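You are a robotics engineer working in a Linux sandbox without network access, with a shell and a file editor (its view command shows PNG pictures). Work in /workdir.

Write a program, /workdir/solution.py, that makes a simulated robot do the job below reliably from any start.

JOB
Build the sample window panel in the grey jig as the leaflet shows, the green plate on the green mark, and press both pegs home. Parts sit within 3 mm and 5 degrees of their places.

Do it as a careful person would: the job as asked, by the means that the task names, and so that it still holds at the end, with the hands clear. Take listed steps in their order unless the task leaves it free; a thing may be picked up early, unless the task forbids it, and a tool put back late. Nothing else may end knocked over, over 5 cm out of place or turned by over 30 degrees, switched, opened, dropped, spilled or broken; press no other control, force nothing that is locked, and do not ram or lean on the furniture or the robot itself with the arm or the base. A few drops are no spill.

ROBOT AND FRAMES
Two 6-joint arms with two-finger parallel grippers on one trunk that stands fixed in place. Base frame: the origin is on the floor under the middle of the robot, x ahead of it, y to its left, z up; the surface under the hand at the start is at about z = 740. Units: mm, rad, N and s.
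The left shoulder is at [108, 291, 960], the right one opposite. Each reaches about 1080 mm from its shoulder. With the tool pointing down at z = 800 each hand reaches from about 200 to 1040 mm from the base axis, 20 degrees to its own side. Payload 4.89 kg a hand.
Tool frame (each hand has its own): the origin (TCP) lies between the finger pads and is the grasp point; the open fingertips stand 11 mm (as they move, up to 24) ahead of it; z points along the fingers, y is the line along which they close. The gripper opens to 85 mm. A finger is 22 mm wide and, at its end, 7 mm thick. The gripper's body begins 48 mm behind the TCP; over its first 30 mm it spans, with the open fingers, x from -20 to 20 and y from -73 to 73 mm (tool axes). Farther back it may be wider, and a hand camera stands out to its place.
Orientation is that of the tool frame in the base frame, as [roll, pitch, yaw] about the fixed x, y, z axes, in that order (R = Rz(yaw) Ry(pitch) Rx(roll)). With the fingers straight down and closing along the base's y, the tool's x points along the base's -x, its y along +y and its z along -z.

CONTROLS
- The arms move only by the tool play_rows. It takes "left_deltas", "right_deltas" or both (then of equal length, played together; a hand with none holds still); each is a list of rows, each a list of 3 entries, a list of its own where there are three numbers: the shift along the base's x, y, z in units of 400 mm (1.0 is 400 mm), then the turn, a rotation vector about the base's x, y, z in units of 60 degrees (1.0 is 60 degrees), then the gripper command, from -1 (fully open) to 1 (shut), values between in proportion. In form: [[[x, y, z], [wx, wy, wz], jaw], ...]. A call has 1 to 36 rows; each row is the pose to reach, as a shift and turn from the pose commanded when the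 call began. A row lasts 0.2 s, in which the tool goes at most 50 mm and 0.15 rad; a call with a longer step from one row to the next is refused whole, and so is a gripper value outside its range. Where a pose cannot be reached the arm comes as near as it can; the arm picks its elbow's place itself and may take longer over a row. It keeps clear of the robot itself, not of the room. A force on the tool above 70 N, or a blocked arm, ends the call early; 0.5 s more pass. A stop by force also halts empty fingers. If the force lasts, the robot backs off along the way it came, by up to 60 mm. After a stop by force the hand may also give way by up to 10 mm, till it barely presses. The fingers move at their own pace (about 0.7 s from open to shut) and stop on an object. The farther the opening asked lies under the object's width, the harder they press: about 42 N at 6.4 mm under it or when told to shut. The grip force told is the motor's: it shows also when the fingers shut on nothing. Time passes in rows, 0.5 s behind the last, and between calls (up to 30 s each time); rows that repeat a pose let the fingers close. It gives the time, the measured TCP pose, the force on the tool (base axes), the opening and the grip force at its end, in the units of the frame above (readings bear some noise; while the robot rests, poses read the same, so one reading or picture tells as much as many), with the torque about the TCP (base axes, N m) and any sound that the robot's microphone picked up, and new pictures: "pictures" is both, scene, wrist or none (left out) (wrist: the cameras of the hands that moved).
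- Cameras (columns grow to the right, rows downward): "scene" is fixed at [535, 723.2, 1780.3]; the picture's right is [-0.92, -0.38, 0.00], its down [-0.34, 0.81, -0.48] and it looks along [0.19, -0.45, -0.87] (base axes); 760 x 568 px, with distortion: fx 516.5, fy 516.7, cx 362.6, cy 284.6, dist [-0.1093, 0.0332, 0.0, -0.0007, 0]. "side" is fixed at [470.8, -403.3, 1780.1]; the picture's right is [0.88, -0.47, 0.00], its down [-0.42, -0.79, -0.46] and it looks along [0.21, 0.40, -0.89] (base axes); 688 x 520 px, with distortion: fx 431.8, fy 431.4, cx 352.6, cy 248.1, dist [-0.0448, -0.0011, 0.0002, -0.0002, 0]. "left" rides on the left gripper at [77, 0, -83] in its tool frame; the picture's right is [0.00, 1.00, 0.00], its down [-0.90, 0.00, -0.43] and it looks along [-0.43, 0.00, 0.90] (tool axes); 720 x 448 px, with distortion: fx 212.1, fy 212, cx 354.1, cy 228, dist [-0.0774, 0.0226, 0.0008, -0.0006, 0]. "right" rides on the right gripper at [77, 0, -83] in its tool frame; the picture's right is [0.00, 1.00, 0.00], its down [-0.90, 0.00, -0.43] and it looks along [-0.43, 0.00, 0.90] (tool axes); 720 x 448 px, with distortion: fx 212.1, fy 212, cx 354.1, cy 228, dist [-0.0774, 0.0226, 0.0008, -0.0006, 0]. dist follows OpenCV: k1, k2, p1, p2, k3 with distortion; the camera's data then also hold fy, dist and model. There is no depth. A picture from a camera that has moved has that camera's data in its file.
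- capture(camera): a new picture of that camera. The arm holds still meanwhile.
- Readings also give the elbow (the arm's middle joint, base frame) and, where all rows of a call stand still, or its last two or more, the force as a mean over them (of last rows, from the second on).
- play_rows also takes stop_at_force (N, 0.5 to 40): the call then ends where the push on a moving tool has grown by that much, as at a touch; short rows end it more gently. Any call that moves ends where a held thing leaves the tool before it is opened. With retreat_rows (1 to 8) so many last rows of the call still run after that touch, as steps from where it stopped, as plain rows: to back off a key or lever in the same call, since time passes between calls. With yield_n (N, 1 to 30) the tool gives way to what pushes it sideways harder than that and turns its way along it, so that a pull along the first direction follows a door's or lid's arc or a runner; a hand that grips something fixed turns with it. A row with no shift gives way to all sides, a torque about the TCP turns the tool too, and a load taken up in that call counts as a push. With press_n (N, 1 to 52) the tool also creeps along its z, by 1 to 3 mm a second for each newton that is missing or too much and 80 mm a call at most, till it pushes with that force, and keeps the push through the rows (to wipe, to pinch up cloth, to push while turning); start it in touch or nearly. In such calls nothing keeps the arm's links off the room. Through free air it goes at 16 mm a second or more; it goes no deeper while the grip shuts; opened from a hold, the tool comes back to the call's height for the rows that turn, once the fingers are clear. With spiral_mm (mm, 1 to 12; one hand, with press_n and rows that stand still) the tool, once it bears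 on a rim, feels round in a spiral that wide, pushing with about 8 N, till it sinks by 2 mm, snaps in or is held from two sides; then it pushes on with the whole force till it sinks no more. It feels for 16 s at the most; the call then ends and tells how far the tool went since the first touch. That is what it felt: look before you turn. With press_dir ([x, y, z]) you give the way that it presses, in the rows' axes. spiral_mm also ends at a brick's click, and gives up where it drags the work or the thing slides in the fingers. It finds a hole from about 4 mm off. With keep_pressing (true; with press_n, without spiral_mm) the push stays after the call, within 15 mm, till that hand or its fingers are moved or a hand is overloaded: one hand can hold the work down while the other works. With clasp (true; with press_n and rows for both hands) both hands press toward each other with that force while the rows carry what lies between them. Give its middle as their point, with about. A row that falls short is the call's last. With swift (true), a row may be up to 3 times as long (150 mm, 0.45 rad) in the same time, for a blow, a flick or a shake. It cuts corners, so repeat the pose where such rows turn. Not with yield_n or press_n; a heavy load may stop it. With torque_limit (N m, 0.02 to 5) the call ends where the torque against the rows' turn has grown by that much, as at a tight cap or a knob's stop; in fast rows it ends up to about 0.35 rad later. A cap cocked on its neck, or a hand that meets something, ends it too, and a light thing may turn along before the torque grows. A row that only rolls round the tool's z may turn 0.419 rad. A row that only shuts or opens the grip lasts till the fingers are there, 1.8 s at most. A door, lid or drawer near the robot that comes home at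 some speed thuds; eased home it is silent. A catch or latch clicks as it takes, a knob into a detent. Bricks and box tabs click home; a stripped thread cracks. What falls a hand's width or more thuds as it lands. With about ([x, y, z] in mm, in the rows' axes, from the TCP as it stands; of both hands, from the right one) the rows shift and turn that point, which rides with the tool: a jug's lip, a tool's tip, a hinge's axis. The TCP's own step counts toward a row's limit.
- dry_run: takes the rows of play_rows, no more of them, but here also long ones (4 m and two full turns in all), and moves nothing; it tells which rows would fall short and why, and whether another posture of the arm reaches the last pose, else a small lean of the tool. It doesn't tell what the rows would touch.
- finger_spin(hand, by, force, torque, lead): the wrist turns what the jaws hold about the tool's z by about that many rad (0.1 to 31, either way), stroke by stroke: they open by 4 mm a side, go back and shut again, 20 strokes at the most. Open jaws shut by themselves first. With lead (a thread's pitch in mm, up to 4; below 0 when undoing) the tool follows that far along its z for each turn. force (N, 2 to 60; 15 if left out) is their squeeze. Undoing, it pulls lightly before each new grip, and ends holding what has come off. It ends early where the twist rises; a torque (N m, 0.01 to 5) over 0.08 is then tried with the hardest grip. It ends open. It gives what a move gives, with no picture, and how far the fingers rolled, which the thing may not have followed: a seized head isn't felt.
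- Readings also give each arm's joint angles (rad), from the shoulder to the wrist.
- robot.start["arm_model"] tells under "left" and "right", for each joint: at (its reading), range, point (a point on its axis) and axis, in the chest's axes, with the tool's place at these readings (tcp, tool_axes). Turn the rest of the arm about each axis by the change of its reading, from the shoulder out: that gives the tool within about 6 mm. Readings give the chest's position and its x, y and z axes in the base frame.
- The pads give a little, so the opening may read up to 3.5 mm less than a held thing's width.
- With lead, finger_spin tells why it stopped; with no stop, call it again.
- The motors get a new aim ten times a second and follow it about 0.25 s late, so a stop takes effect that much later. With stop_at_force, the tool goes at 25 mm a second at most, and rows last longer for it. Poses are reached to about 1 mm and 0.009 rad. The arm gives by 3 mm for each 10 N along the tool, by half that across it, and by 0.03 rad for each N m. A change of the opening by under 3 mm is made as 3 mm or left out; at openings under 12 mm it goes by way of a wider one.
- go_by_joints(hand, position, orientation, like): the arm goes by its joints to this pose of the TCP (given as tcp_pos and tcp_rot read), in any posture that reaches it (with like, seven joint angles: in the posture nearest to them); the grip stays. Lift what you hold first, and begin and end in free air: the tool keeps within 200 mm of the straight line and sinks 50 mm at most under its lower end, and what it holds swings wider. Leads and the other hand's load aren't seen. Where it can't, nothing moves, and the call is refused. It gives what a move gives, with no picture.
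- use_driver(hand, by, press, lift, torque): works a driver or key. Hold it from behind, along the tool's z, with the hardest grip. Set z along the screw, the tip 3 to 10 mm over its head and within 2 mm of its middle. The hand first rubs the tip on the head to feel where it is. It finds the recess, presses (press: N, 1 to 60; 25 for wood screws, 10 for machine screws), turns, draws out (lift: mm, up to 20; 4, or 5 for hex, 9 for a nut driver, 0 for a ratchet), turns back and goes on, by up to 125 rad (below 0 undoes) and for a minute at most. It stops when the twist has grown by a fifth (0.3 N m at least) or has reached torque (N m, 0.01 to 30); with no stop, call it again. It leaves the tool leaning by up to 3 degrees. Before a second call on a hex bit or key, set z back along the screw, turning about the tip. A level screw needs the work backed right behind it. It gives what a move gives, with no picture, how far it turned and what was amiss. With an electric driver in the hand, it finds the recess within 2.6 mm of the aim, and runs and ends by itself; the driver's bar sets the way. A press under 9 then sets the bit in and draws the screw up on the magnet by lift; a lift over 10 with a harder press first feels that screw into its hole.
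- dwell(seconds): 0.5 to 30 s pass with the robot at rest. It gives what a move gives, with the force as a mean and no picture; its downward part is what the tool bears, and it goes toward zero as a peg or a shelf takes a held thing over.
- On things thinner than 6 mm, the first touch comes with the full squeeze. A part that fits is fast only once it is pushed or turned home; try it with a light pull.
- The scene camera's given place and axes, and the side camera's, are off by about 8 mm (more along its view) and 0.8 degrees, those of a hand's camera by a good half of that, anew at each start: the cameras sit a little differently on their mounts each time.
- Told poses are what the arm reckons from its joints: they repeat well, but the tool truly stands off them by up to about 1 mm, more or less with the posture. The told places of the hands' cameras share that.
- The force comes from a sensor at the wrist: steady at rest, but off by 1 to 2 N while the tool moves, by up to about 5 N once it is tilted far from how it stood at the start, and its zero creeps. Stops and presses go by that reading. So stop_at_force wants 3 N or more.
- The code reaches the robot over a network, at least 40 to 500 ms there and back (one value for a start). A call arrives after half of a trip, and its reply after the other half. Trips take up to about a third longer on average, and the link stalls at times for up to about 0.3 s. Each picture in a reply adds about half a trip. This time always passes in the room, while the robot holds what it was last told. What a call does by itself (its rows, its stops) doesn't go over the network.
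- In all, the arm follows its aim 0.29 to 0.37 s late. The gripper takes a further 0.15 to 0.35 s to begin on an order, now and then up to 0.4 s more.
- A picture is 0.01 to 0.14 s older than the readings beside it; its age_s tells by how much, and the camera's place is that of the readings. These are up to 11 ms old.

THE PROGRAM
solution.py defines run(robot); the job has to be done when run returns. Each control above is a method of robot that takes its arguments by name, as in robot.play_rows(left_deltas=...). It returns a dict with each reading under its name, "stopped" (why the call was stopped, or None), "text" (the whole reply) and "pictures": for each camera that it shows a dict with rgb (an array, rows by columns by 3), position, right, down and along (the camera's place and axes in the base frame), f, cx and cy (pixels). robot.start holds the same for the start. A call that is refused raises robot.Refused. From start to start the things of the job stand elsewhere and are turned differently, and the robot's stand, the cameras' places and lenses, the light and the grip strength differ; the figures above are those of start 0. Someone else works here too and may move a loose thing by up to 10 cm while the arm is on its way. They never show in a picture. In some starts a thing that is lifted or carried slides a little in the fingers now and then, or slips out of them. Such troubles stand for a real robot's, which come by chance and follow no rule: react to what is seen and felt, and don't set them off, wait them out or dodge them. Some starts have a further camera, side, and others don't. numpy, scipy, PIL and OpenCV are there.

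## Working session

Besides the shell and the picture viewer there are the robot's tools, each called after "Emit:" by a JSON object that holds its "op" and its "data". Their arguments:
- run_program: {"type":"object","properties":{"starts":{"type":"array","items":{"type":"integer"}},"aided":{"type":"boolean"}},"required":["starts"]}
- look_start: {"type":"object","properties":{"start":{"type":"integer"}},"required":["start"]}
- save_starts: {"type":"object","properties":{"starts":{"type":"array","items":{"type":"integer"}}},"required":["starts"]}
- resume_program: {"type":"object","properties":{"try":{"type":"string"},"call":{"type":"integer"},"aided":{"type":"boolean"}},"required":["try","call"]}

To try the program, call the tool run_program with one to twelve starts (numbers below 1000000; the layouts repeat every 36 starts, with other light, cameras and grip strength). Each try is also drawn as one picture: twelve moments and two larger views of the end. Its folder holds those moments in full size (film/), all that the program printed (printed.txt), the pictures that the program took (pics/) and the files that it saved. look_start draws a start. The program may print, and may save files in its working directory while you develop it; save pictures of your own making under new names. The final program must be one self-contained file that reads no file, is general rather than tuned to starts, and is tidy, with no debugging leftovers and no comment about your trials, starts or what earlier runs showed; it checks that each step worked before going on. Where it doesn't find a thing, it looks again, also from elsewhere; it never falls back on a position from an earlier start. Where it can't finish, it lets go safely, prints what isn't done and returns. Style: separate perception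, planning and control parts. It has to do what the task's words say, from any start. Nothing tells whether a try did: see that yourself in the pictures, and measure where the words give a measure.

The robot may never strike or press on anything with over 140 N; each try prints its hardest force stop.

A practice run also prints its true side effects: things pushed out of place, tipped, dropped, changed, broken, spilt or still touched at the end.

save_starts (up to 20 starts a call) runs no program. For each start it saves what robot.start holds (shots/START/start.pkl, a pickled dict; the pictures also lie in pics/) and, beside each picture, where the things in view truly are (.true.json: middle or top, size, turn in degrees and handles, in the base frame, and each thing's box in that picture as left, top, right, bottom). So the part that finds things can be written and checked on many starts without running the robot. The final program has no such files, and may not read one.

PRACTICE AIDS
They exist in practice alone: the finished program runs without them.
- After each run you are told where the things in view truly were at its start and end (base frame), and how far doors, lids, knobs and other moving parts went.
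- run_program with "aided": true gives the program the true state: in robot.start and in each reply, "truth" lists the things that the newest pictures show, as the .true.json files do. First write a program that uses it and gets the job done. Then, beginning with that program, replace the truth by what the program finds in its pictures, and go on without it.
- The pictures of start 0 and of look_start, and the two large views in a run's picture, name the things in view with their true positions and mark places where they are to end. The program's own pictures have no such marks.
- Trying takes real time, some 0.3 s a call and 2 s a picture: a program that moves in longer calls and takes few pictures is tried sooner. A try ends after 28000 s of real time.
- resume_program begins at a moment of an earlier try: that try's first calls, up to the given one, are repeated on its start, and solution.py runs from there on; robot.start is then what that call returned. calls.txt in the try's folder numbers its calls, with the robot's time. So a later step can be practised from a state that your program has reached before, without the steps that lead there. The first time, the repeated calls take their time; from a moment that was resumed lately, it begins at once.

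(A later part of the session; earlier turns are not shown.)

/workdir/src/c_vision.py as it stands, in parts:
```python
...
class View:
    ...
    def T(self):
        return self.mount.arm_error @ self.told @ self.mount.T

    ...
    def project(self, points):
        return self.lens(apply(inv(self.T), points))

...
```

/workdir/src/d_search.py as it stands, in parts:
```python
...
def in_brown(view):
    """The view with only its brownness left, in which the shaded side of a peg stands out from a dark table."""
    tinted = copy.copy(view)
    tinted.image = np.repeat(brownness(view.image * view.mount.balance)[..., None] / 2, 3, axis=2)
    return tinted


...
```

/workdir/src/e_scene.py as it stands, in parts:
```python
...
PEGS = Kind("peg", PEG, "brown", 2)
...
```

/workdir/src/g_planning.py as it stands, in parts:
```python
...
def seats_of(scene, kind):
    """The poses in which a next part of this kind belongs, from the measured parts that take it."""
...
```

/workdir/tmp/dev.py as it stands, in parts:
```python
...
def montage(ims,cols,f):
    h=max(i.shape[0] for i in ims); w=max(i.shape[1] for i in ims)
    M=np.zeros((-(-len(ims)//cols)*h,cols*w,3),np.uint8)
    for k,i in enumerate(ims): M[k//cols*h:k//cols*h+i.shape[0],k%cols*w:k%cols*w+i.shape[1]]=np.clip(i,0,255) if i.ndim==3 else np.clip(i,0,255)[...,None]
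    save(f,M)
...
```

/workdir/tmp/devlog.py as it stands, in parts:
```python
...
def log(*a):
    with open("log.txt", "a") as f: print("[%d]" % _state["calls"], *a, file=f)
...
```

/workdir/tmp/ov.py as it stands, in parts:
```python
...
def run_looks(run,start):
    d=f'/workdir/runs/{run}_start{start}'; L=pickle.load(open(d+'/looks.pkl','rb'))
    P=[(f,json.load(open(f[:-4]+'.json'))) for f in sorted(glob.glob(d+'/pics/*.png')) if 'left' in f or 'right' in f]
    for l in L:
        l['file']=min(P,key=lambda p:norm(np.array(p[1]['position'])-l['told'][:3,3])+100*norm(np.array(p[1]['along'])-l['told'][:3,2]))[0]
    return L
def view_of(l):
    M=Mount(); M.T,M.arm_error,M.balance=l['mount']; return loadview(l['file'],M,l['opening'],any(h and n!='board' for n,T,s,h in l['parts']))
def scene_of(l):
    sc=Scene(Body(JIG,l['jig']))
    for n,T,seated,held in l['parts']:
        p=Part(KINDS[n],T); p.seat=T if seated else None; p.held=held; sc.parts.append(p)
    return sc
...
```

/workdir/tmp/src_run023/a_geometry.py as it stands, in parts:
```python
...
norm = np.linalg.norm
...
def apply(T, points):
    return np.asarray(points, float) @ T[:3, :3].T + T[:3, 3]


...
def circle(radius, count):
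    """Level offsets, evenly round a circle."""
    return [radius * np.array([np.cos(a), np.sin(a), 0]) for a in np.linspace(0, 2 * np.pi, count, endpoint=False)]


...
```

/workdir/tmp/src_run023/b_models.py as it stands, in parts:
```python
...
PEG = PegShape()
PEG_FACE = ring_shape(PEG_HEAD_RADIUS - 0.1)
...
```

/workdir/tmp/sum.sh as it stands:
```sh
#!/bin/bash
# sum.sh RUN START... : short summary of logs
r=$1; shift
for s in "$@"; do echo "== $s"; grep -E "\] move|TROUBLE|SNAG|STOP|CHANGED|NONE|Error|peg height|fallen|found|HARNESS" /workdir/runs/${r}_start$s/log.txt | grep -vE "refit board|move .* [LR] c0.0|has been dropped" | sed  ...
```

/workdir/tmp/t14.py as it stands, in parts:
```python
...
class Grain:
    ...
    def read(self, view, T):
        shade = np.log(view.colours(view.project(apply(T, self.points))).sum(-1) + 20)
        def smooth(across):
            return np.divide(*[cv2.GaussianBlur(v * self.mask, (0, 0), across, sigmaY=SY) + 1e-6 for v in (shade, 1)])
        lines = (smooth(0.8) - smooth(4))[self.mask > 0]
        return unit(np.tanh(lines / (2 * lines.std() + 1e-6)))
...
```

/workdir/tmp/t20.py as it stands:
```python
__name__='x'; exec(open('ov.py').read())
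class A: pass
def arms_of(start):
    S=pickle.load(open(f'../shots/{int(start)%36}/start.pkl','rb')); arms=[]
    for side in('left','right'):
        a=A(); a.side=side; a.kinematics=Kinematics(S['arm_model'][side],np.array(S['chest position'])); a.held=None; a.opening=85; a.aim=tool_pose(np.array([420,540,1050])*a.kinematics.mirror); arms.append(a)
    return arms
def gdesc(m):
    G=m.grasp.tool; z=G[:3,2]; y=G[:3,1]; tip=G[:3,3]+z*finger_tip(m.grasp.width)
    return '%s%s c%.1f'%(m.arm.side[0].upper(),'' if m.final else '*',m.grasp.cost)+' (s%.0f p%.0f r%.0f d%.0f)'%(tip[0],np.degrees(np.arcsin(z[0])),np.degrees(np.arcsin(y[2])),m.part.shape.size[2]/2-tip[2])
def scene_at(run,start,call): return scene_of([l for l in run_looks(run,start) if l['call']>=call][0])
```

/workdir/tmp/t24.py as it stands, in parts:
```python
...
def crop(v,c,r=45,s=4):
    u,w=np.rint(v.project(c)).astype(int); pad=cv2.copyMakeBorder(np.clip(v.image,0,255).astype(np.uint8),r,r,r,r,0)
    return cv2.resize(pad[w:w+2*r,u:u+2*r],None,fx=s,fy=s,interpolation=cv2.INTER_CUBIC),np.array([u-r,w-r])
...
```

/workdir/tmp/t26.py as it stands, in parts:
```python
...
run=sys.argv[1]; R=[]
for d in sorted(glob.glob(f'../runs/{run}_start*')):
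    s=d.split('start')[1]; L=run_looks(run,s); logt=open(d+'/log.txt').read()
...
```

Emit:
{"op": "run_program", "data": {"starts": [37,39,42,45,46,49,54,55,57,58,64,70]}}

```text
start 37: the program ran to its end; ended at 1262 s after 574 calls; force stops 0; side effects: none; picture: runs/024_start37/film.png
truly, at the start (base frame, mm): sole plate middle [625.0, 500.0, 771.0], turned 179.0 degrees; head plate middle [601.0, 571.0, 771.0], turned 174.0 degrees; wall stud middle [547.0, 356.0, 771.0], turned 180.0 degrees; window trimmer middle [889.0, 428.0, 771.0], turned 86.0 degrees; insulation block middle [467.0, -416.0, 770.0], turned -115.0 degrees; wall stud middle [642.0, 432.0, 771.0], turned -177.0 degrees; window trimmer middle [832.0, 10.0, 771.0], turned -103.0 degrees; insulation block middle [645.0, -436.0, 770.0], turned -89.0 degrees; sheathing board middle [675.0, -220.0, 776.0], turned 0.0 degrees; oak peg middle [889.0, 606.0, 749.0], turned 46.0 degrees; oak peg middle [618.0, 676.0, 749.0], turned 35.0 degrees
truly, at the end (base frame, mm): sole plate middle [630.0, 271.0, 789.0], turned 180.0 degrees; head plate middle [630.0, -51.0, 789.0], turned 0.0 degrees; wall stud middle [549.0, 110.0, 789.0], turned -90.0 degrees; window trimmer middle [631.0, 34.0, 789.0], turned 0.0 degrees; insulation block middle [631.0, 227.0, 788.0], turned -90.0 degrees; wall stud middle [711.0, 110.0, 789.0], turned 90.0 degrees; window trimmer middle [630.0, 184.0, 789.0], turned 180.0 degrees; insulation block middle [630.0, -8.0, 788.0], turned -90.0 degrees; sheathing board middle [630.0, 110.0, 825.0], turned 90.0 degrees; oak peg middle [630.0, -51.0, 822.0], turned 75.0 degrees; oak peg middle [630.0, 271.0, 824.0], turned -80.0 degrees
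The panel is built.

start 39: the program ran to its end; ended at 2004 s after 889 calls; force stops 0; side effects: none; picture: runs/024_start39/film.png
truly, at the start (base frame, mm): sole plate middle [677.0, 347.0, 771.0], turned 179.0 degrees; head plate middle [624.0, 424.0, 771.0], turned 172.0 degrees; wall stud middle [637.0, 217.0, 771.0], turned 178.0 degrees; window trimmer middle [872.0, 70.0, 771.0], turned -92.0 degrees; insulation block middle [483.0, -505.0, 770.0], turned -23.0 degrees; wall stud middle [767.0, 288.0, 771.0], turned -180.0 degrees; window trimmer middle [874.0, -132.0, 771.0], turned -95.0 degrees; insulation block middle [802.0, -557.0, 770.0], turned -26.0 degrees; sheathing board middle [725.0, -370.0, 776.0], turned 0.0 degrees; oak peg middle [840.0, 493.0, 749.0], turned 53.0 degrees; oak peg middle [874.0, 219.0, 749.0], turned -152.0 degrees
truly, at the end (base frame, mm): sole plate middle [680.0, 121.0, 789.0], turned 180.0 degrees; head plate middle [680.0, -201.0, 789.0], turned 0.0 degrees; wall stud middle [761.0, -40.0, 789.0], turned 90.0 degrees; window trimmer middle [680.0, 35.0, 789.0], turned -180.0 degrees; insulation block middle [681.0, 77.0, 788.0], turned 90.0 degrees; wall stud middle [599.0, -40.0, 789.0], turned -90.0 degrees; window trimmer middle [680.0, -115.0, 789.0], turned -180.0 degrees; insulation block middle [681.0, -158.0, 788.0], turned 90.0 degrees; sheathing board middle [680.0, -39.0, 826.0], turned 90.0 degrees; oak peg middle [680.0, 121.0, 823.0], turned 106.0 degrees; oak peg middle [681.0, -200.0, 833.0], turned -159.0 degrees
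Stopped: a peg was not found
Not in place: 1 x peg

start 42: the program ran to its end; ended at 1567 s after 711 calls; force stops 0; side effects: none; picture: runs/024_start42/film.png
truly, at the start (base frame, mm): sole plate middle [563.0, 415.0, 771.0], turned -175.0 degrees; head plate middle [549.0, 559.0, 771.0], turned 31.0 degrees; wall stud middle [633.0, 257.0, 771.0], turned 2.0 degrees; window trimmer middle [843.0, 215.0, 771.0], turned -106.0 degrees; insulation block middle [440.0, -528.0, 770.0], turned -39.0 degrees; wall stud middle [619.0, 337.0, 771.0], turned -1.0 degrees; window trimmer middle [820.0, -87.0, 771.0], turned -65.0 degrees; insulation block middle [806.0, -494.0, 770.0], turned 77.0 degrees; sheathing board middle [675.0, -320.0, 776.0], turned 0.0 degrees; oak peg middle [942.0, 370.0, 749.0], turned -173.0 degrees; oak peg middle [838.0, 516.0, 749.0], turned 95.0 degrees
truly, at the end (base frame, mm): sole plate middle [631.0, 171.0, 789.0], turned 180.0 degrees; head plate middle [631.0, -151.0, 789.0], turned 0.0 degrees; wall stud middle [711.0, 10.0, 789.0], turned 90.0 degrees; window trimmer middle [630.0, 84.0, 789.0], turned 180.0 degrees; insulation block middle [630.0, -108.0, 788.0], turned 90.0 degrees; wall stud middle [549.0, 10.0, 789.0], turned -90.0 degrees; window trimmer middle [630.0, -65.0, 789.0], turned 0.0 degrees; insulation block middle [630.0, 128.0, 788.0], turned 90.0 degrees; sheathing board middle [631.0, 10.0, 825.0], turned 90.0 degrees; oak peg middle [631.0, -151.0, 823.0], turned 110.0 degrees; oak peg middle [631.0, 171.0, 823.0], turned 145.0 degrees
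The panel is built.

start 45: the program ran to its end; ended at 1369 s after 558 calls; force stops 0; side effects: none; picture: runs/024_start45/film.png
truly, at the start (base frame, mm): sole plate middle [1027.0, 392.0, 771.0], turned 119.0 degrees; head plate middle [607.0, 332.0, 771.0], turned -179.0 degrees; wall stud middle [666.0, 194.0, 771.0], turned -175.0 degrees; window trimmer middle [890.0, 72.0, 771.0], turned -78.0 degrees; insulation block middle [816.0, -629.0, 770.0], turned -100.0 degrees; wall stud middle [663.0, 274.0, 771.0], turned 0.0 degrees; window trimmer middle [865.0, -159.0, 771.0], turned -88.0 degrees; insulation block middle [658.0, -551.0, 770.0], turned -113.0 degrees; sheathing board middle [725.0, -370.0, 776.0], turned 0.0 degrees; oak peg middle [893.0, 269.0, 749.0], turned 17.0 degrees; oak peg middle [821.0, 360.0, 749.0], turned 110.0 degrees
truly, at the end (base frame, mm): sole plate middle [680.0, 120.0, 789.0], turned 180.0 degrees; head plate middle [680.0, -201.0, 789.0], turned 0.0 degrees; wall stud middle [761.0, -41.0, 789.0], turned 90.0 degrees; window trimmer middle [680.0, 34.0, 789.0], turned -180.0 degrees; insulation block middle [681.0, 76.0, 788.0], turned 90.0 degrees; wall stud middle [599.0, -41.0, 789.0], turned -90.0 degrees; window trimmer middle [680.0, -116.0, 789.0], turned 0.0 degrees; insulation block middle [679.0, -159.0, 788.0], turned -90.0 degrees; sheathing board middle [680.0, -40.0, 825.0], turned 90.0 degrees; oak peg middle [680.0, 120.0, 823.0], turned -48.0 degrees; oak peg middle [680.0, -201.0, 823.0], turned 15.0 degrees
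The panel is built.

start 46: the program ran to its end; ended at 1717 s after 824 calls; force stops 0; side effects: none; picture: runs/024_start46/film.png
truly, at the start (base frame, mm): sole plate middle [645.0, 558.0, 771.0], turned -179.0 degrees; head plate middle [669.0, 653.0, 771.0], turned -173.0 degrees; wall stud middle [726.0, 401.0, 771.0], turned 174.0 degrees; window trimmer middle [928.0, 244.0, 771.0], turned -105.0 degrees; insulation block middle [586.0, -344.0, 770.0], turned 118.0 degrees; wall stud middle [755.0, 480.0, 771.0], turned 1.0 degrees; window trimmer middle [932.0, 45.0, 771.0], turned -104.0 degrees; insulation block middle [793.0, -323.0, 770.0], turned 82.0 degrees; sheathing board middle [775.0, -170.0, 776.0], turned 0.0 degrees; oak peg middle [956.0, 416.0, 749.0], turned 5.0 degrees; oak peg middle [886.0, 668.0, 749.0], turned -122.0 degrees
truly, at the end (base frame, mm): sole plate middle [730.0, 321.0, 789.0], turned 180.0 degrees; head plate middle [730.0, -2.0, 789.0], turned 0.0 degrees; wall stud middle [811.0, 159.0, 789.0], turned 90.0 degrees; window trimmer middle [730.0, 85.0, 789.0], turned -180.0 degrees; insulation block middle [730.0, 279.0, 788.0], turned 90.0 degrees; wall stud middle [649.0, 159.0, 789.0], turned -90.0 degrees; window trimmer middle [729.0, 234.0, 789.0], turned -180.0 degrees; insulation block middle [730.0, 41.0, 788.0], turned 90.0 degrees; sheathing board middle [730.0, 160.0, 825.0], turned -90.0 degrees; oak peg middle [730.0, 321.0, 823.0], turned -49.0 degrees; oak peg middle [730.0, -2.0, 833.0], turned -147.0 degrees
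Stopped: a peg was not found
Not in place: 1 x peg

start 49: the program ran to its end; ended at 1514 s after 729 calls; force stops 0; side effects: none; picture: runs/024_start49/film.png
truly, at the start (base frame, mm): sole plate middle [636.0, 386.0, 771.0], turned 179.0 degrees; head plate middle [614.0, 523.0, 771.0], turned 27.0 degrees; wall stud middle [627.0, 213.0, 771.0], turned 1.0 degrees; window trimmer middle [825.0, 55.0, 771.0], turned -96.0 degrees; insulation block middle [397.0, -550.0, 770.0], turned 152.0 degrees; wall stud middle [615.0, 287.0, 771.0], turned -2.0 degrees; window trimmer middle [827.0, -124.0, 771.0], turned -62.0 degrees; insulation block middle [917.0, -499.0, 770.0], turned 2.0 degrees; sheathing board middle [675.0, -370.0, 776.0], turned 0.0 degrees; oak peg middle [958.0, 369.0, 749.0], turned -35.0 degrees; oak peg middle [937.0, 437.0, 749.0], turned -78.0 degrees
truly, at the end (base frame, mm): sole plate middle [631.0, 121.0, 789.0], turned 180.0 degrees; head plate middle [630.0, -201.0, 789.0], turned 0.0 degrees; wall stud middle [549.0, -40.0, 789.0], turned -90.0 degrees; window trimmer middle [630.0, 35.0, 789.0], turned 180.0 degrees; insulation block middle [631.0, 78.0, 788.0], turned -90.0 degrees; wall stud middle [711.0, -40.0, 789.0], turned 90.0 degrees; window trimmer middle [630.0, -115.0, 789.0], turned 0.0 degrees; insulation block middle [630.0, -158.0, 788.0], turned 90.0 degrees; sheathing board middle [631.0, -40.0, 825.0], turned 90.0 degrees; oak peg middle [630.0, -201.0, 823.0], turned 99.0 degrees; oak peg middle [631.0, 121.0, 823.0], turned -162.0 degrees
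The panel is built.

start 54: the program ran to its end; ended at 1511 s after 672 calls; force stops 0; side effects: none; picture: runs/024_start54/film.png
truly, at the start (base frame, mm): sole plate middle [701.0, 524.0, 771.0], turned 179.0 degrees; head plate middle [727.0, 621.0, 771.0], turned -165.0 degrees; wall stud middle [638.0, 359.0, 771.0], turned -4.0 degrees; window trimmer middle [976.0, 173.0, 771.0], turned -56.0 degrees; insulation block middle [612.0, -440.0, 770.0], turned 81.0 degrees; wall stud middle [709.0, 437.0, 771.0], turned 3.0 degrees; window trimmer middle [990.0, -4.0, 771.0], turned -96.0 degrees; insulation block middle [927.0, -424.0, 770.0], turned 174.0 degrees; sheathing board middle [825.0, -220.0, 776.0], turned 0.0 degrees; oak peg middle [936.0, 370.0, 749.0], turned 27.0 degrees; oak peg middle [872.0, 357.0, 749.0], turned 87.0 degrees
truly, at the end (base frame, mm): sole plate middle [780.0, 270.0, 789.0], turned 180.0 degrees; head plate middle [780.0, -52.0, 789.0], turned 0.0 degrees; wall stud middle [861.0, 110.0, 789.0], turned 90.0 degrees; window trimmer middle [780.0, 184.0, 789.0], turned 0.0 degrees; insulation block middle [781.0, -9.0, 788.0], turned 90.0 degrees; wall stud middle [699.0, 110.0, 789.0], turned -90.0 degrees; window trimmer middle [780.0, 35.0, 789.0], turned 180.0 degrees; insulation block middle [779.0, 227.0, 788.0], turned 90.0 degrees; sheathing board middle [825.0, -220.0, 776.0], turned 0.0 degrees; oak peg middle [936.0, 370.0, 749.0], turned 27.0 degrees; oak peg middle [872.0, 357.0, 749.0], turned 87.0 degrees
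Stopped: the stud is not home
Not in place: 1 x stud, 1 x board, 2 x peg

start 55: the program ran to its end; ended at 2010 s after 856 calls; force stops 0; side effects: none; picture: runs/024_start55/film.png
truly, at the start (base frame, mm): sole plate middle [551.0, 554.0, 771.0], turned 176.0 degrees; head plate middle [571.0, 685.0, 771.0], turned 146.0 degrees; wall stud middle [903.0, 504.0, 771.0], turned 88.0 degrees; window trimmer middle [879.0, 211.0, 771.0], turned -95.0 degrees; insulation block middle [430.0, -327.0, 770.0], turned 53.0 degrees; wall stud middle [700.0, 468.0, 771.0], turned 170.0 degrees; window trimmer middle [904.0, 37.0, 771.0], turned -95.0 degrees; insulation block middle [894.0, -326.0, 770.0], turned 86.0 degrees; sheathing board middle [725.0, -170.0, 776.0], turned 0.0 degrees; oak peg middle [1044.0, 444.0, 749.0], turned 101.0 degrees; oak peg middle [879.0, 713.0, 749.0], turned 125.0 degrees
truly, at the end (base frame, mm): sole plate middle [680.0, 321.0, 789.0], turned 180.0 degrees; head plate middle [680.0, -2.0, 789.0], turned 0.0 degrees; wall stud middle [599.0, 159.0, 789.0], turned -90.0 degrees; window trimmer middle [680.0, 85.0, 789.0], turned -180.0 degrees; insulation block middle [679.0, 277.0, 788.0], turned -90.0 degrees; wall stud middle [761.0, 160.0, 789.0], turned 90.0 degrees; window trimmer middle [680.0, 234.0, 789.0], turned -180.0 degrees; insulation block middle [680.0, 42.0, 788.0], turned 90.0 degrees; sheathing board middle [680.0, 160.0, 825.0], turned -90.0 degrees; oak peg middle [680.0, -2.0, 833.0], turned 108.0 degrees; oak peg middle [680.0, 321.0, 822.0], turned 115.0 degrees
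Stopped: a peg was not found
Not in place: 1 x peg

start 57: the program ran to its end; ended at 1711 s after 784 calls; force stops 0; side effects: none; picture: runs/024_start57/film.png
truly, at the start (base frame, mm): sole plate middle [724.0, 408.0, 771.0], turned -179.0 degrees; head plate middle [672.0, 494.0, 771.0], turned 170.0 degrees; wall stud middle [756.0, 258.0, 771.0], turned -5.0 degrees; window trimmer middle [957.0, 295.0, 771.0], turned -84.0 degrees; insulation block middle [685.0, -533.0, 770.0], turned -55.0 degrees; wall stud middle [765.0, 336.0, 771.0], turned 1.0 degrees; window trimmer middle [942.0, -15.0, 771.0], turned -92.0 degrees; insulation block middle [845.0, -472.0, 770.0], turned -84.0 degrees; sheathing board middle [775.0, -320.0, 776.0], turned 0.0 degrees; oak peg middle [962.0, 156.0, 749.0], turned 129.0 degrees; oak peg middle [938.0, 555.0, 749.0], turned 98.0 degrees
truly, at the end (base frame, mm): sole plate middle [731.0, 171.0, 789.0], turned 180.0 degrees; head plate middle [730.0, -151.0, 789.0], turned 0.0 degrees; wall stud middle [811.0, 9.0, 789.0], turned 90.0 degrees; window trimmer middle [731.0, 84.0, 789.0], turned 180.0 degrees; insulation block middle [731.0, -109.0, 788.0], turned -90.0 degrees; wall stud middle [649.0, 9.0, 789.0], turned -90.0 degrees; window trimmer middle [730.0, -66.0, 789.0], turned 180.0 degrees; insulation block middle [730.0, 127.0, 788.0], turned -90.0 degrees; sheathing board middle [731.0, 10.0, 825.0], turned 90.0 degrees; oak peg middle [731.0, 171.0, 822.0], turned 124.0 degrees; oak peg middle [730.0, -151.0, 823.0], turned 78.0 degrees
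The panel is built.

start 58: the program ran to its end; ended at 1750 s after 814 calls; force stops 0; side effects: none; picture: runs/024_start58/film.png
truly, at the start (base frame, mm): sole plate middle [723.0, 537.0, 771.0], turned 178.0 degrees; head plate middle [746.0, 674.0, 771.0], turned 146.0 degrees; wall stud middle [770.0, 410.0, 771.0], turned 1.0 degrees; window trimmer middle [915.0, 260.0, 771.0], turned -88.0 degrees; insulation block middle [537.0, -396.0, 770.0], turned 168.0 degrees; wall stud middle [750.0, 472.0, 771.0], turned 178.0 degrees; window trimmer middle [949.0, 69.0, 771.0], turned -84.0 degrees; insulation block middle [887.0, -370.0, 770.0], turned -9.0 degrees; sheathing board middle [775.0, -170.0, 776.0], turned 0.0 degrees; oak peg middle [918.0, 648.0, 749.0], turned 21.0 degrees; oak peg middle [1088.0, 535.0, 749.0], turned -141.0 degrees
truly, at the end (base frame, mm): sole plate middle [731.0, 321.0, 789.0], turned 180.0 degrees; head plate middle [730.0, -1.0, 789.0], turned 0.0 degrees; wall stud middle [649.0, 160.0, 789.0], turned -90.0 degrees; window trimmer middle [730.0, 84.0, 789.0], turned 180.0 degrees; insulation block middle [730.0, 41.0, 788.0], turned -90.0 degrees; wall stud middle [811.0, 159.0, 789.0], turned 90.0 degrees; window trimmer middle [730.0, 234.0, 789.0], turned 0.0 degrees; insulation block middle [730.0, 277.0, 788.0], turned -90.0 degrees; sheathing board middle [730.0, 160.0, 825.0], turned -90.0 degrees; oak peg middle [731.0, 321.0, 823.0], turned 162.0 degrees; oak peg middle [730.0, -1.0, 822.0], turned -167.0 degrees
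The panel is built.

start 64: the program ran to its end; ended at 1317 s after 596 calls; force stops 0; side effects: none; picture: runs/024_start64/film.png
truly, at the start (base frame, mm): sole plate middle [712.0, 460.0, 771.0], turned 177.0 degrees; head plate middle [995.0, 589.0, 771.0], turned 179.0 degrees; wall stud middle [755.0, 303.0, 771.0], turned 0.0 degrees; window trimmer middle [939.0, 175.0, 771.0], turned -87.0 degrees; insulation block middle [673.0, -471.0, 770.0], turned -102.0 degrees; wall stud middle [687.0, 366.0, 771.0], turned 0.0 degrees; window trimmer middle [930.0, -34.0, 771.0], turned -84.0 degrees; insulation block middle [848.0, -486.0, 770.0], turned -116.0 degrees; sheathing board middle [775.0, -270.0, 776.0], turned 0.0 degrees; oak peg middle [1090.0, 370.0, 749.0], turned 57.0 degrees; oak peg middle [747.0, 577.0, 749.0], turned -108.0 degrees
truly, at the end (base frame, mm): sole plate middle [730.0, 221.0, 789.0], turned 180.0 degrees; head plate middle [730.0, -102.0, 789.0], turned 0.0 degrees; wall stud middle [812.0, 60.0, 789.0], turned 90.0 degrees; window trimmer middle [730.0, 134.0, 789.0], turned -180.0 degrees; insulation block middle [730.0, -59.0, 788.0], turned -90.0 degrees; wall stud middle [649.0, 60.0, 789.0], turned -90.0 degrees; window trimmer middle [729.0, -15.0, 789.0], turned 0.0 degrees; insulation block middle [731.0, 177.0, 788.0], turned 90.0 degrees; sheathing board middle [730.0, 61.0, 825.0], turned 90.0 degrees; oak peg middle [1090.0, 370.0, 749.0], turned 57.0 degrees; oak peg middle [731.0, 222.0, 833.0], turned -139.0 degrees
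Stopped: no hand can take the peg
Not in place: 2 x peg

start 70: the program ran to its end; ended at 1080 s after 460 calls; force stops 0; side effects: none; picture: runs/024_start70/film.png
truly, at the start (base frame, mm): sole plate middle [751.0, 449.0, 771.0], turned -179.0 degrees; head plate middle [759.0, 546.0, 771.0], turned -175.0 degrees; wall stud middle [736.0, 306.0, 771.0], turned -3.0 degrees; window trimmer middle [921.0, 137.0, 771.0], turned 79.0 degrees; insulation block middle [541.0, -502.0, 770.0], turned -95.0 degrees; wall stud middle [730.0, 379.0, 771.0], turned 4.0 degrees; window trimmer middle [918.0, -81.0, 771.0], turned -113.0 degrees; insulation block middle [897.0, -463.0, 770.0], turned 105.0 degrees; sheathing board middle [775.0, -270.0, 776.0], turned 0.0 degrees; oak peg middle [1028.0, 365.0, 749.0], turned -105.0 degrees; oak peg middle [1063.0, 541.0, 749.0], turned 115.0 degrees
truly, at the end (base frame, mm): sole plate middle [731.0, 221.0, 789.0], turned 180.0 degrees; head plate middle [730.0, -101.0, 789.0], turned 0.0 degrees; wall stud middle [812.0, 60.0, 789.0], turned 90.0 degrees; window trimmer middle [731.0, 134.0, 789.0], turned 0.0 degrees; insulation block middle [730.0, -59.0, 788.0], turned 90.0 degrees; wall stud middle [649.0, 59.0, 789.0], turned -90.0 degrees; window trimmer middle [730.0, -15.0, 789.0], turned -180.0 degrees; insulation block middle [730.0, 178.0, 788.0], turned 91.0 degrees; sheathing board middle [731.0, 60.0, 825.0], turned 90.0 degrees; oak peg middle [731.0, 221.0, 823.0], turned -139.0 degrees; oak peg middle [730.0, -101.0, 823.0], turned 115.0 degrees
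The panel is built.
```

```bash
cd /workdir; for s in 39 46 55 64; do echo == $s; awk '/move peg/{f=1} f' runs/024_start$s/log.txt | grep -vE "refit (peg|board)|gripped|pressed|set down|refit_seated" | cut -c1-150 | head -34; done
```

```text
== 39
[357] move peg L c0.0 (s-7 p52 r0 d11) [840.13, 493.95, 749.21, 0.0, 10.0, 111.97]
[367]       sighted [ 0.1 -0.7 -0. ] [ 1.7  0.  -3.3] misfit [ 0.8 -0.1  0. ]
[369]       dab [ 0.6  0.8 -7.4] [-0.3  0.3  0.5]
[371]       dab [-0.2 -0.6 -7.5] [-0.2  0.3 -0.3]
[373]       dab [ 0.  -0.8 -4. ] [-0.   0.7 -3.4]
[374]       firm [-0.3 -0.4 -6.3] [-2.3 -4.4 12.2]
[374]    down off [-0.7 -1.1  7.8] [-5.  -0.2 12.2]
[378]    peg stands [-0.7  1.3  9.9]
[384]    peg height -0.0
[386] move peg L* c0.0 (s-13 p10 r0 d20) [872.52, 220.12, 749.21, 0.0, 10.0, -150.92]
[401]    seated at True [0.84, 1.5, 67.51, -0.01, -0.06, 90.4] [ 2.   1.1 -0.2 -0.6  1.1  0.2]
[403] move peg R c0.0 (s-7 p52 r0 d11) [446.27, 79.73, 749.21, 0.0, 10.0, -117.38]
[412]       sighted [-0. -1.  0.] [-0.2 -0.7  0.5] misfit [-2.1  0.5 -0. ]
[414]       dab [-0.4 -0.3 -5.8] [0.5 0.3 1.5]
[416]       dab [ 0.2  0.2 -7.7] [-0.1 -0.3  0.3]
[418]       dab [ 0.2 -0.8 -0.7] [ 0.  -2.6 -1.1]
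[420]       dab [-0.6  0.3 -4.3] [-0.2 -0.5 -2.2]
[421]       firm [ 0.1  0.1 -7. ] [-4.3  0.2 10.3]
[421]    down off [ 0.6 -1.4  8.7] [-3.8 -2.  10.3]
[426]    peg stands None
[426] TROUBLE the peg is not home
[442] move peg L* c6.8 (s-10 p54 r-5 d9) [681.57, -199.37, 825.33, -171.65, 89.99, 37.59]
[457]    seated at True [0.24, 1.18, 67.61, -0.01, -0.05, 90.16] [ 0.8  0.8 -0.  -0.6  0.8  0.2]
[459] move peg R c0.0 (s-7 p52 r0 d11) [445.01, 86.26, 749.21, 0.0, 10.0, -95.28]
[468]       sighted [-0.2 -0.8  0. ] [-0.9 -0.6  0.3] misfit [-0.9 -0.  -0. ]
[470]       dab [-0.5 -0.3 -5.3] [0.2 0.4 0.8]
[472]       dab [ 0.2  0.2 -8.1] [-0.2  0.1 -0.2]
[474]       dab [-0.2 -0.3 -0.4] [ 0.6 -0.3 -1.1]
[476]       dab [-0.   0.8 -0.2] [-1.5  0.4 -1.5]
[478]       dab [ 0.7 -0.5 -0.9] [ 0.3  0.1 -1.4]
[480]       dab [ 1.  -0.2  0.2] [ 1.6 -0.1 -0.4]
[482]       dab [-0.7  0.5  1.5] [ 1.1 -0.4  0.4]
[484]       dab [0.5 0.2 0.8] [ 1.1  0.1 -0.1]
[486]       dab [ 0.3 -0.  -0.6] [ 1.2  0.5 -0.7]
== 46
[458] move peg L c0.0 (s-7 p52 r0 d11) [956.43, 417.12, 750.37, 0.0, 10.0, -42.14]
[467]       sighted [-1.  0.  0.] [-1.  -0.2 -4. ] misfit [ 2.1 -0.7  0. ]
[469]       dab [-0.1 -0.2  0.4] [-0.5  0.9  0.3]
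[471]       dab [-0.   0.4 -8.4] [-0.6  0.4 -0.5]
[473]       dab [-0.3  0.4 -1.4] [-0.4 -0.  -1.9]
[474]       firm [-0.2 -0.1 -7.9] [-1.6  0.7  9.7]
[474]    down off [ 0.3  1.2 14. ] [ 0.2 -1.7  9.7]
[478]    peg stands [-1.4  0.3  9.9]
[484]    peg height -1.0
[488]    seated at True [-0.89, 0.06, 67.33, 0.03, 0.06, -90.28] [-0.  -0.4  0.  -1.2 -0.4 -0.3]
[490] move peg L c0.0 (s-7 p52 r0 d11) [885.02, 668.33, 750.37, 0.0, 10.0, -58.95]
[499]       sighted [-1.5  0.4  0. ] [-1.7 -0.7 -1.9] misfit [ 0.4 -1.2  0. ]
[501]       dab [ 0.7 -0.4 -2.6] [ 0.4 -0.6 -0.1]
[503]       dab [-0.2 -0.2 -8.3] [ 0.3 -0.7  0.2]
[505]       dab [-0.2  0.2 -1. ] [ 1.  -0.8 -0.7]
[507]       dab [ 0.   0.2 -0.3] [ 0.4  0.5 -1.8]
[509]       dab [-0.1 -0.4 -1. ] [ 0.1 -0.9 -0.7]
[511]       dab [ 0.3 -0.5 -1. ] [ 1.2 -0.6 -0.3]
[513]       dab [ 0.6 -0.6 -0.1] [-0.5 -2.2 -1. ]
[515]       dab [-0.1  0.5 -0.9] [ 0.6 -1.7  0. ]
[517]       dab [-0.1  0.2 -3. ] [ 0.3 -1.2 -4.4]
[518]       firm [-0.1 -0.4 -8.1] [-1.1  2.3  7.8]
[518]    down off [ 1.5 -2.2 10.8] [-2.5  0.2  7.8]
[523]    peg stands None
[523] TROUBLE the peg is not home
[553] TROUBLE a peg was not found
[583] TROUBLE a peg was not found
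[613] TROUBLE a peg was not found
[643] TROUBLE a peg was not found
[673] TROUBLE a peg was not found
[703] TROUBLE a peg was not found
[733] TROUBLE a peg was not found
[763] TROUBLE a peg was not found
[793] TROUBLE a peg was not found
== 55
[472] move peg L* c0.0 (s-13 p10 r0 d20) [877.51, 712.65, 749.06, 0.0, 10.0, -161.53]
[486]    seated at True [0.59, 0.61, 67.5, 0.02, 0.03, -90.12] [ 1.5  0.4  0.1 -0.1  0.4 -0.1]
[488] move peg L c0.0 (s-7 p52 r0 d11) [444.0, 159.34, 749.06, 0.0, 10.0, 118.55]
[498]       sighted [ 0.  -1.5 -0. ] [-0.1 -2.1  1.1] misfit [-1.4 -0.7 -0. ]
[500]       dab [-0.5  0.3 -6.6] [0.  0.  0.5]
[502]       dab [ 1.  -0.3 -7.7] [ 0.3 -0.2  0.2]
[504]       dab [ 0.8 -0.6 -2.1] [ 0.4  0.3 -3.2]
[505]       firm [ 0.1 -0.5 -7. ] [ 0.8 -3.9 10.9]
[505]    down off [-2.4 -1.7  7.9] [-1.3 -3.8 10.9]
[509]    peg stands [-0.6 -0.2 10.8]
[515]    peg height 0.5
[517] move peg L* c2.9 (s-20 p-25 r0 d15) [1042.95, 443.6, 749.06, 0.0, 10.0, 150.73]
[531]    seated at True [-0.08, 0.84, 67.45, 0.02, 0.02, -89.9] [ 0.3  0.6  0.  -0.2  0.6 -0.1]
[533] move peg L c0.0 (s-7 p52 r0 d11) [443.45, 39.56, 749.06, 0.0, 10.0, 89.44]
[543]       sighted [ 0.3 -1.3 -0. ] [ 0.9 -1.4 -0.8] misfit [ 0.4 -0.  -0. ]
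[545]       dab [-0.4  0.3 -4.1] [ 0.3 -0.2  0.8]
[547]       dab [ 0.3 -0.4 -7.8] [ 0.   0.  -0.2]
[549]       dab [ 0.2 -0.3 -1.8] [ 0.8  0.2 -1.7]
[550]       firm [-0.1 -0.5 -7.2] [-1.5 -1.8  8.3]
[550]    down off [-1.4 -1.5 10.2] [-2.3  0.4  8.3]
[555]    peg stands None
[555] TROUBLE the peg is not home
[585] TROUBLE a peg was not found
[615] TROUBLE a peg was not found
[645] TROUBLE a peg was not found
[675] TROUBLE a peg was not found
[705] TROUBLE a peg was not found
[735] TROUBLE a peg was not found
[765] TROUBLE a peg was not found
[795] TROUBLE a peg was not found
[825] TROUBLE a peg was not found
[855] TROUBLE a peg was not found
== 64
[400] move peg L c0.0 (s-7 p52 r0 d11) [747.26, 575.11, 748.84, 0.0, 10.0, -111.74]
[410]       sighted [-1.7 -0.6  0. ] [-0.7 -0.7 -0.1] misfit [-1.4 -0.2 -0. ]
[412]       dab [ 0.  -0.2 -4.8] [-0.4 -0.2  0.2]
[414]       dab [ 0.  -0.1 -7.8] [-0.5 -0.1  0.1]
[416]       dab [-0.3 -0.  -1. ] [ 0.8 -0.1 -0.5]
[418]       dab [0.1 0.1 0.6] [-0.2  0.8 -0.2]
[420]       dab [-0.3 -0.5 -1.8] [-0.5 -1.3 -2.5]
[421]       firm [ 0.2 -0.2 -7.3] [-0.5 -2.3 10. ]
[421]    down off [-0.9 -0.4  9.4] [ 0.7 -2.2 10. ]
[425]    peg stands None
[425] TROUBLE the peg is not home
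[437] TROUBLE no hand can take the peg
[451]    peg stands None
[451] TROUBLE the peg is not home
[463] TROUBLE no hand can take the peg
[478]    peg stands None
[478] TROUBLE the peg is not home
[490] TROUBLE no hand can take the peg
[504]    peg stands None
[504] TROUBLE the peg is not home
[516] TROUBLE no hand can take the peg
[530]    peg stands None
[530] TROUBLE the peg is not home
[542] TROUBLE no hand can take the peg
[557]    peg stands None
[557] TROUBLE the peg is not home
[569] TROUBLE no hand can take the peg
[583]    peg stands None
[583] TROUBLE the peg is not home
[595] TROUBLE no hand can take the peg
```

```bash
cd /workdir && tmp/sum.sh 024 37 39 42 45 46 49 54 55 57 58 64 70 | grep -vE "move |not found" | cut -c1-110 | uniq -f1 | head -120
```

```text
== 37
[108] watch 1.8 1.8 [-1.5 0.2 -0.6 13.2] [-1.5 0.3 -0.1 -1.2] CHANGED
[280] watch 1.7 1.7 [ 3.5 -0.5 -0.9 -0.2] [ 3.5 -0.1 -3.7 17.3] CHANGED
[320] watch 1.6 1.6 [ 3.1 -0.1 0.1 -12.1] [ 3.1 -0.1 0.1 -12.1] CHANGED
[394] peg height -0.1
[429] TROUBLE the peg is not home
[441] TROUBLE no hand can take the peg
[456] TROUBLE the peg is not home
[472] TROUBLE no hand can take the peg
[487] TROUBLE the peg is not home
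[528] TROUBLE the peg is not seen in the fingers
[573] peg height -0.2
== 39
[160] watch 1.9 1.9 [ -1.3 -0.1 4.7 -14.4] [-1.2 0.1 5.5 1.2] CHANGED
[273] watch 1.7 1.7 [ 2.6 -0. -1.1 0.5] [ 2.6 -0. -1.1 0.5] CHANGED
[290] watch 1.7 1.7 [-1.6 0.9 -0.8 11.3] [-1.6 0.9 -0.8 11.3] CHANGED
[313] watch 1.7 1.7 [ -0.1 -0.9 1.6 -11.3] [ -0.1 -0.9 1.6 -11.3] CHANGED
[384] peg height -0.0
[426] TROUBLE the peg is not home
== 42
[48] watch 1.7 1.7 [ 1.1 -0.2 4.3 -13.5] [ 1.1 -0.3 3.8 -23.6] CHANGED
[62] watch 1.7 1.7 [ -0.6 0.1 5.4 -22.4] [ -0.6 -0.1 4.9 -22.2] CHANGED
[119] watch 1.9 1.9 [ 1. -0.1 4. -0.1] [1. 0.1 3.8 9.7] CHANGED
[178] STOP stopped in row 5 (right hand): the held thing left the tool; the commanded pose is now the measured
[178] TROUBLE the trimmer has slipped out of the fingers
[191] found trimmer [819.9 -87.2 771.3 0.0 0.0 114.3]
[206] watch 2.0 2.0 [-2.1 1.2 -0.4 4. ] [-2.1 1.4 -0.1 9.5] CHANGED
[245] watch 1.9 1.9 [ 0. 0.9 1.6 21.9] [ 0.1 0.7 1.5 63.6] CHANGED
[282] watch 1.9 1.9 [ -2.5 1.1 2.8 -13.7] [-2.5 1.2 4.5 -7.3] CHANGED
[340] watch 1.9 1.9 [ 0.7 0.2 3. -21.5] [ 0.9 0.3 5.4 15.7] CHANGED
[398] TROUBLE the peg is not seen in the fingers
[437] peg height 0.5
[445] STOP stopped in row 18 (left hand): the held thing left the tool; the commanded pose is now the measured
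[445] TROUBLE the peg has slipped out of the fingers
[485] TROUBLE the peg is not home
[602] STOP stopped in row 14 (right hand): the held thing left the tool; the commanded pose is now the measure
[602] TROUBLE the peg has slipped out of the fingers
[677] TROUBLE the peg is not home
[689] TROUBLE no hand can take the peg
[710] peg height -0.2
== 45
[44] STOP stopped in row 18 (left hand): the held thing left the tool; the commanded pose is now the measured 
[44] TROUBLE the head plate has slipped out of the fingers
[58] found head plate [651.3 16.1 789.8 0.0 0.0 74.6]
[200] TROUBLE the trimmer has been moved
[227] watch 1.9 1.9 [ 1.3 -1.5 4.5 -8.2] [ 1.4 -1.4 4.8 5.3] CHANGED
[326] watch 1.7 1.7 [ 2.6 -0.1 -1.3 -3.8] [ 2.6 -0.1 -1.3 -3.8] CHANGED
[366] watch 1.8 1.8 [ 0.5 0.5 1.2 -11.1] [ 0.5 0.5 1.2 -11.1] CHANGED
[390] STOP stopped in row 4 (right hand): the held thing left the tool; the commanded pose is now the measured
[390] TROUBLE the board has slipped out of the fingers
[403] found board [673.7 -36.5 825.8 0.0 0.0 89.8]
[459] peg height 0.0
[459] TROUBLE no hand can take the peg
[479] STOP stopped in row 1 (left hand): the held thing left the tool; the commanded pose is now the measured 
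[480] TROUBLE the fingers did not close on the peg
[557] peg height 1.3
== 46
[44] STOP stopped in row 4 (left hand): the held thing left the tool; the commanded pose is now the measured o
[44] TROUBLE the sole plate has slipped out of the fingers
[57] found sole plate [653.0 532.3 772.9 0.0 0.0 -177.9]
[72] STOP stopped in row 5 (left hand): the held thing left the tool; the commanded pose is now the measured o
[72] TROUBLE the head plate has slipped out of the fingers
[86] found head plate [670.7 625.6 772.9 0.0 0.0 179.6]
[116] watch 1.8 1.8 [ -0. -0.2 0.1 -17.2] [ -0. -0.2 -0.5 -11.1] CHANGED
[159] watch 1.7 1.7 [ -0.6 -0.1 2.5 -11.6] [-0.5 0.5 4.9 15.9] CHANGED
[184] watch 2.0 2.0 [ 1.5 -0.1 0.7 -30.5] [ 1.5 0. 0.8 -18.4] CHANGED
[199] watch 1.8 1.8 [ 1.5 0.4 -0.2 1. ] [1.5 0.6 1.1 3.3] CHANGED
[286] TROUBLE the trimmer has slipped out of the fingers
[300] found trimmer [730.8 233.6 790.9 0.0 0.0 0.2]
[336] watch 1.6 1.6 [ -0.5 1. 6.4 -29.9] [ -0.5 1. 6.4 -29.9] CHANGED
[338] watch 1.6 1.6 [ 0.3 -1.1 -2. 17.4] [ 0.3 -1.1 -2. 17.4] CHANGED
[365] TROUBLE the insulation block is not where it was
[378] found insulation block [425.6 32.0 771.9 0.0 0.0 60.3]
[416] watch 1.7 1.7 [-0.1 -0.6 -1.5 9.2] [-0.1 -0.6 -1.5 9.2] CHANGED
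[438] watch 1.5 1.5 [1.9 0.4 0.2 1.8] [1.9 1.5 0.2 3.4] CHANGED
[484] peg height -1.0
[523] TROUBLE the peg is not home
== 49
[48] watch 1.8 1.8 [-0.2 -0. 3. -1.7] [-0.2 0.1 3.1 7.5] CHANGED
[92] watch 1.9 1.9 [ 0.4 -0.2 -0.6 -24.7] [ 0.4 -0.2 -0.8 -26.2] CHANGED
[104] STOP stopped in row 5 (left hand): the held thing left the tool; the commanded pose is now the measured 
[104] TROUBLE the stud has slipped out of the fingers
[117] found stud [619.6 281.2 771.5 0.0 0.0 -0.7]
[205] watch 1.8 1.8 [-0.2 0.4 3.3 -1.7] [-0.2 0.3 3.1 3.3] CHANGED
[255] watch 1.9 1.9 [ -0.2 -0.1 3.3 -14.6] [-0.2 -0.2 3.6 -1. ] CHANGED
[276] STOP stopped in row 6 (right hand): the held thing left the tool; the commanded pose is now the measured
[276] TROUBLE the insulation block has slipped out of the fingers
[288] found insulation block [926.9 -459.2 770.5 0.0 0.0 98.9]
[303] STOP stopped in row 4 (right hand): the held thing left the tool; the commanded pose is now the measured
[303] TROUBLE the insulation block has slipped out of the fingers
[315] found insulation block [632.5 -161.0 788.5 0.0 0.0 0.1]
[320] TROUBLE the insulation block is not home
[332] fallen insulation block 0.8 [631.1 -152.7 832.9 -48.6 -0.2 0.4]
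[332] found insulation block [631.1 -152.7 832.9 -48.6 -0.2 0.4]
[356] TROUBLE the insulation block is not where it was
[370] found insulation block [321.4 183.4 770.5 0.0 0.0 59.9]
[407] watch 1.8 1.8 [ 2. -0. -0.6 -1.5] [ 2. -0.1 -2.4 6.4] CHANGED
[424] watch 1.8 1.8 [-1.8 0.7 -0.1 5.3] [-1.8 0.7 -0. -4.9] CHANGED
[540] TROUBLE the peg did not find the plate's hole
[557] TROUBLE the board is not home
[620] peg height -0.1
[667] TROUBLE the peg is not home
[728] peg height 0.5
== 54
[142] watch 1.8 1.8 [-1. 1.2 -0.3 23.3] [-1. 1.3 0.2 18.2] CHANGED
[230] watch 1.9 1.9 [ 0.9 -1. -0.7 -11.7] [ 0.9 -1. -1.8 -25.6] CHANGED
[318] watch 1.9 1.9 [ 2. 1.1 -0.6 -3.1] [ 2. 1. -1.1 -1.2] CHANGED
[341] watch 1.6 1.6 [ 2.5 0.1 0.9 -8.6] [ 2.5 0.1 -2.9 4.2] CHANGED
[358] TROUBLE the stud is not home
[419] TROUBLE no hand can take the stud
[455] TROUBLE the stud is not home
== 55
[123] watch 1.8 1.8 [ 1.8 -0.3 -1.8 1.7] [ 1.8 -0.3 0.5 -19.5] CHANGED
[296] STOP stopped in row 10 (left hand): the held thing left the tool; the commanded pose is now the measured
[296] TROUBLE the insulation block has slipped out of the fingers
[309] found insulation block [477.9 -212.6 770.6 0.0 0.0 4.4]
[319] TROUBLE the insulation block has been moved
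[333] found insulation block [443.2 -155.4 770.6 0.0 0.0 4.5]
[346] STOP stopped in row 5 (left hand): the held thing left the tool; the commanded pose is now the measured 
[346] TROUBLE the insulation block has slipped out of the fingers
```

```bash
cd /workdir/tmp && cat > t30.py <<'EOF'
__name__='x'; exec(open('t24.py').read())
import re
def standing_cases(run):
    for d in sorted(glob.glob(f'../runs/{run}_start*')):
        s=d.split('start')[1]; L=run_looks(run,s)
        for c,res in re.findall(r'\[(\d+)\]\s+peg stands (.*)',open(d+'/log.txt').read())[:4]:
            l=min(L,key=lambda l:abs(l['call']-int(c))); v=view_of(l); sc=scene_of(l)
            seat=min(seats_of(sc,PEGS),key=lambda T:norm(T[:3,3]-v.eye)); yield s,c,res,v,sc,seat
if __name__=='x' and 'pics' in sys.argv:
  ims=[]
  for s,c,res,v,sc,seat in standing_cases('024'):
    face=apply(seat,-X*(PEG.end+10)); a,o=crop(v,face,30,4); b,_=crop(in_brown(v),face,30,4); b=np.clip(b*3.,0,255).astype(np.uint8)
    for q in v.project(face+PEG_FACE.samples[::3,0]): cv2.circle(b,tuple(np.rint((q-o+0.5)*4).astype(int)),1,(0,255,0),-1)
    cv2.putText(a,f'{s}/{c} {res[:4]}',(5,20),0,.6,(0,0,255),2); ims+=[a,b]
  montage(ims[:40],8,'a.png')
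EOF
python3 t30.py pics
```

```text
(no output)
```

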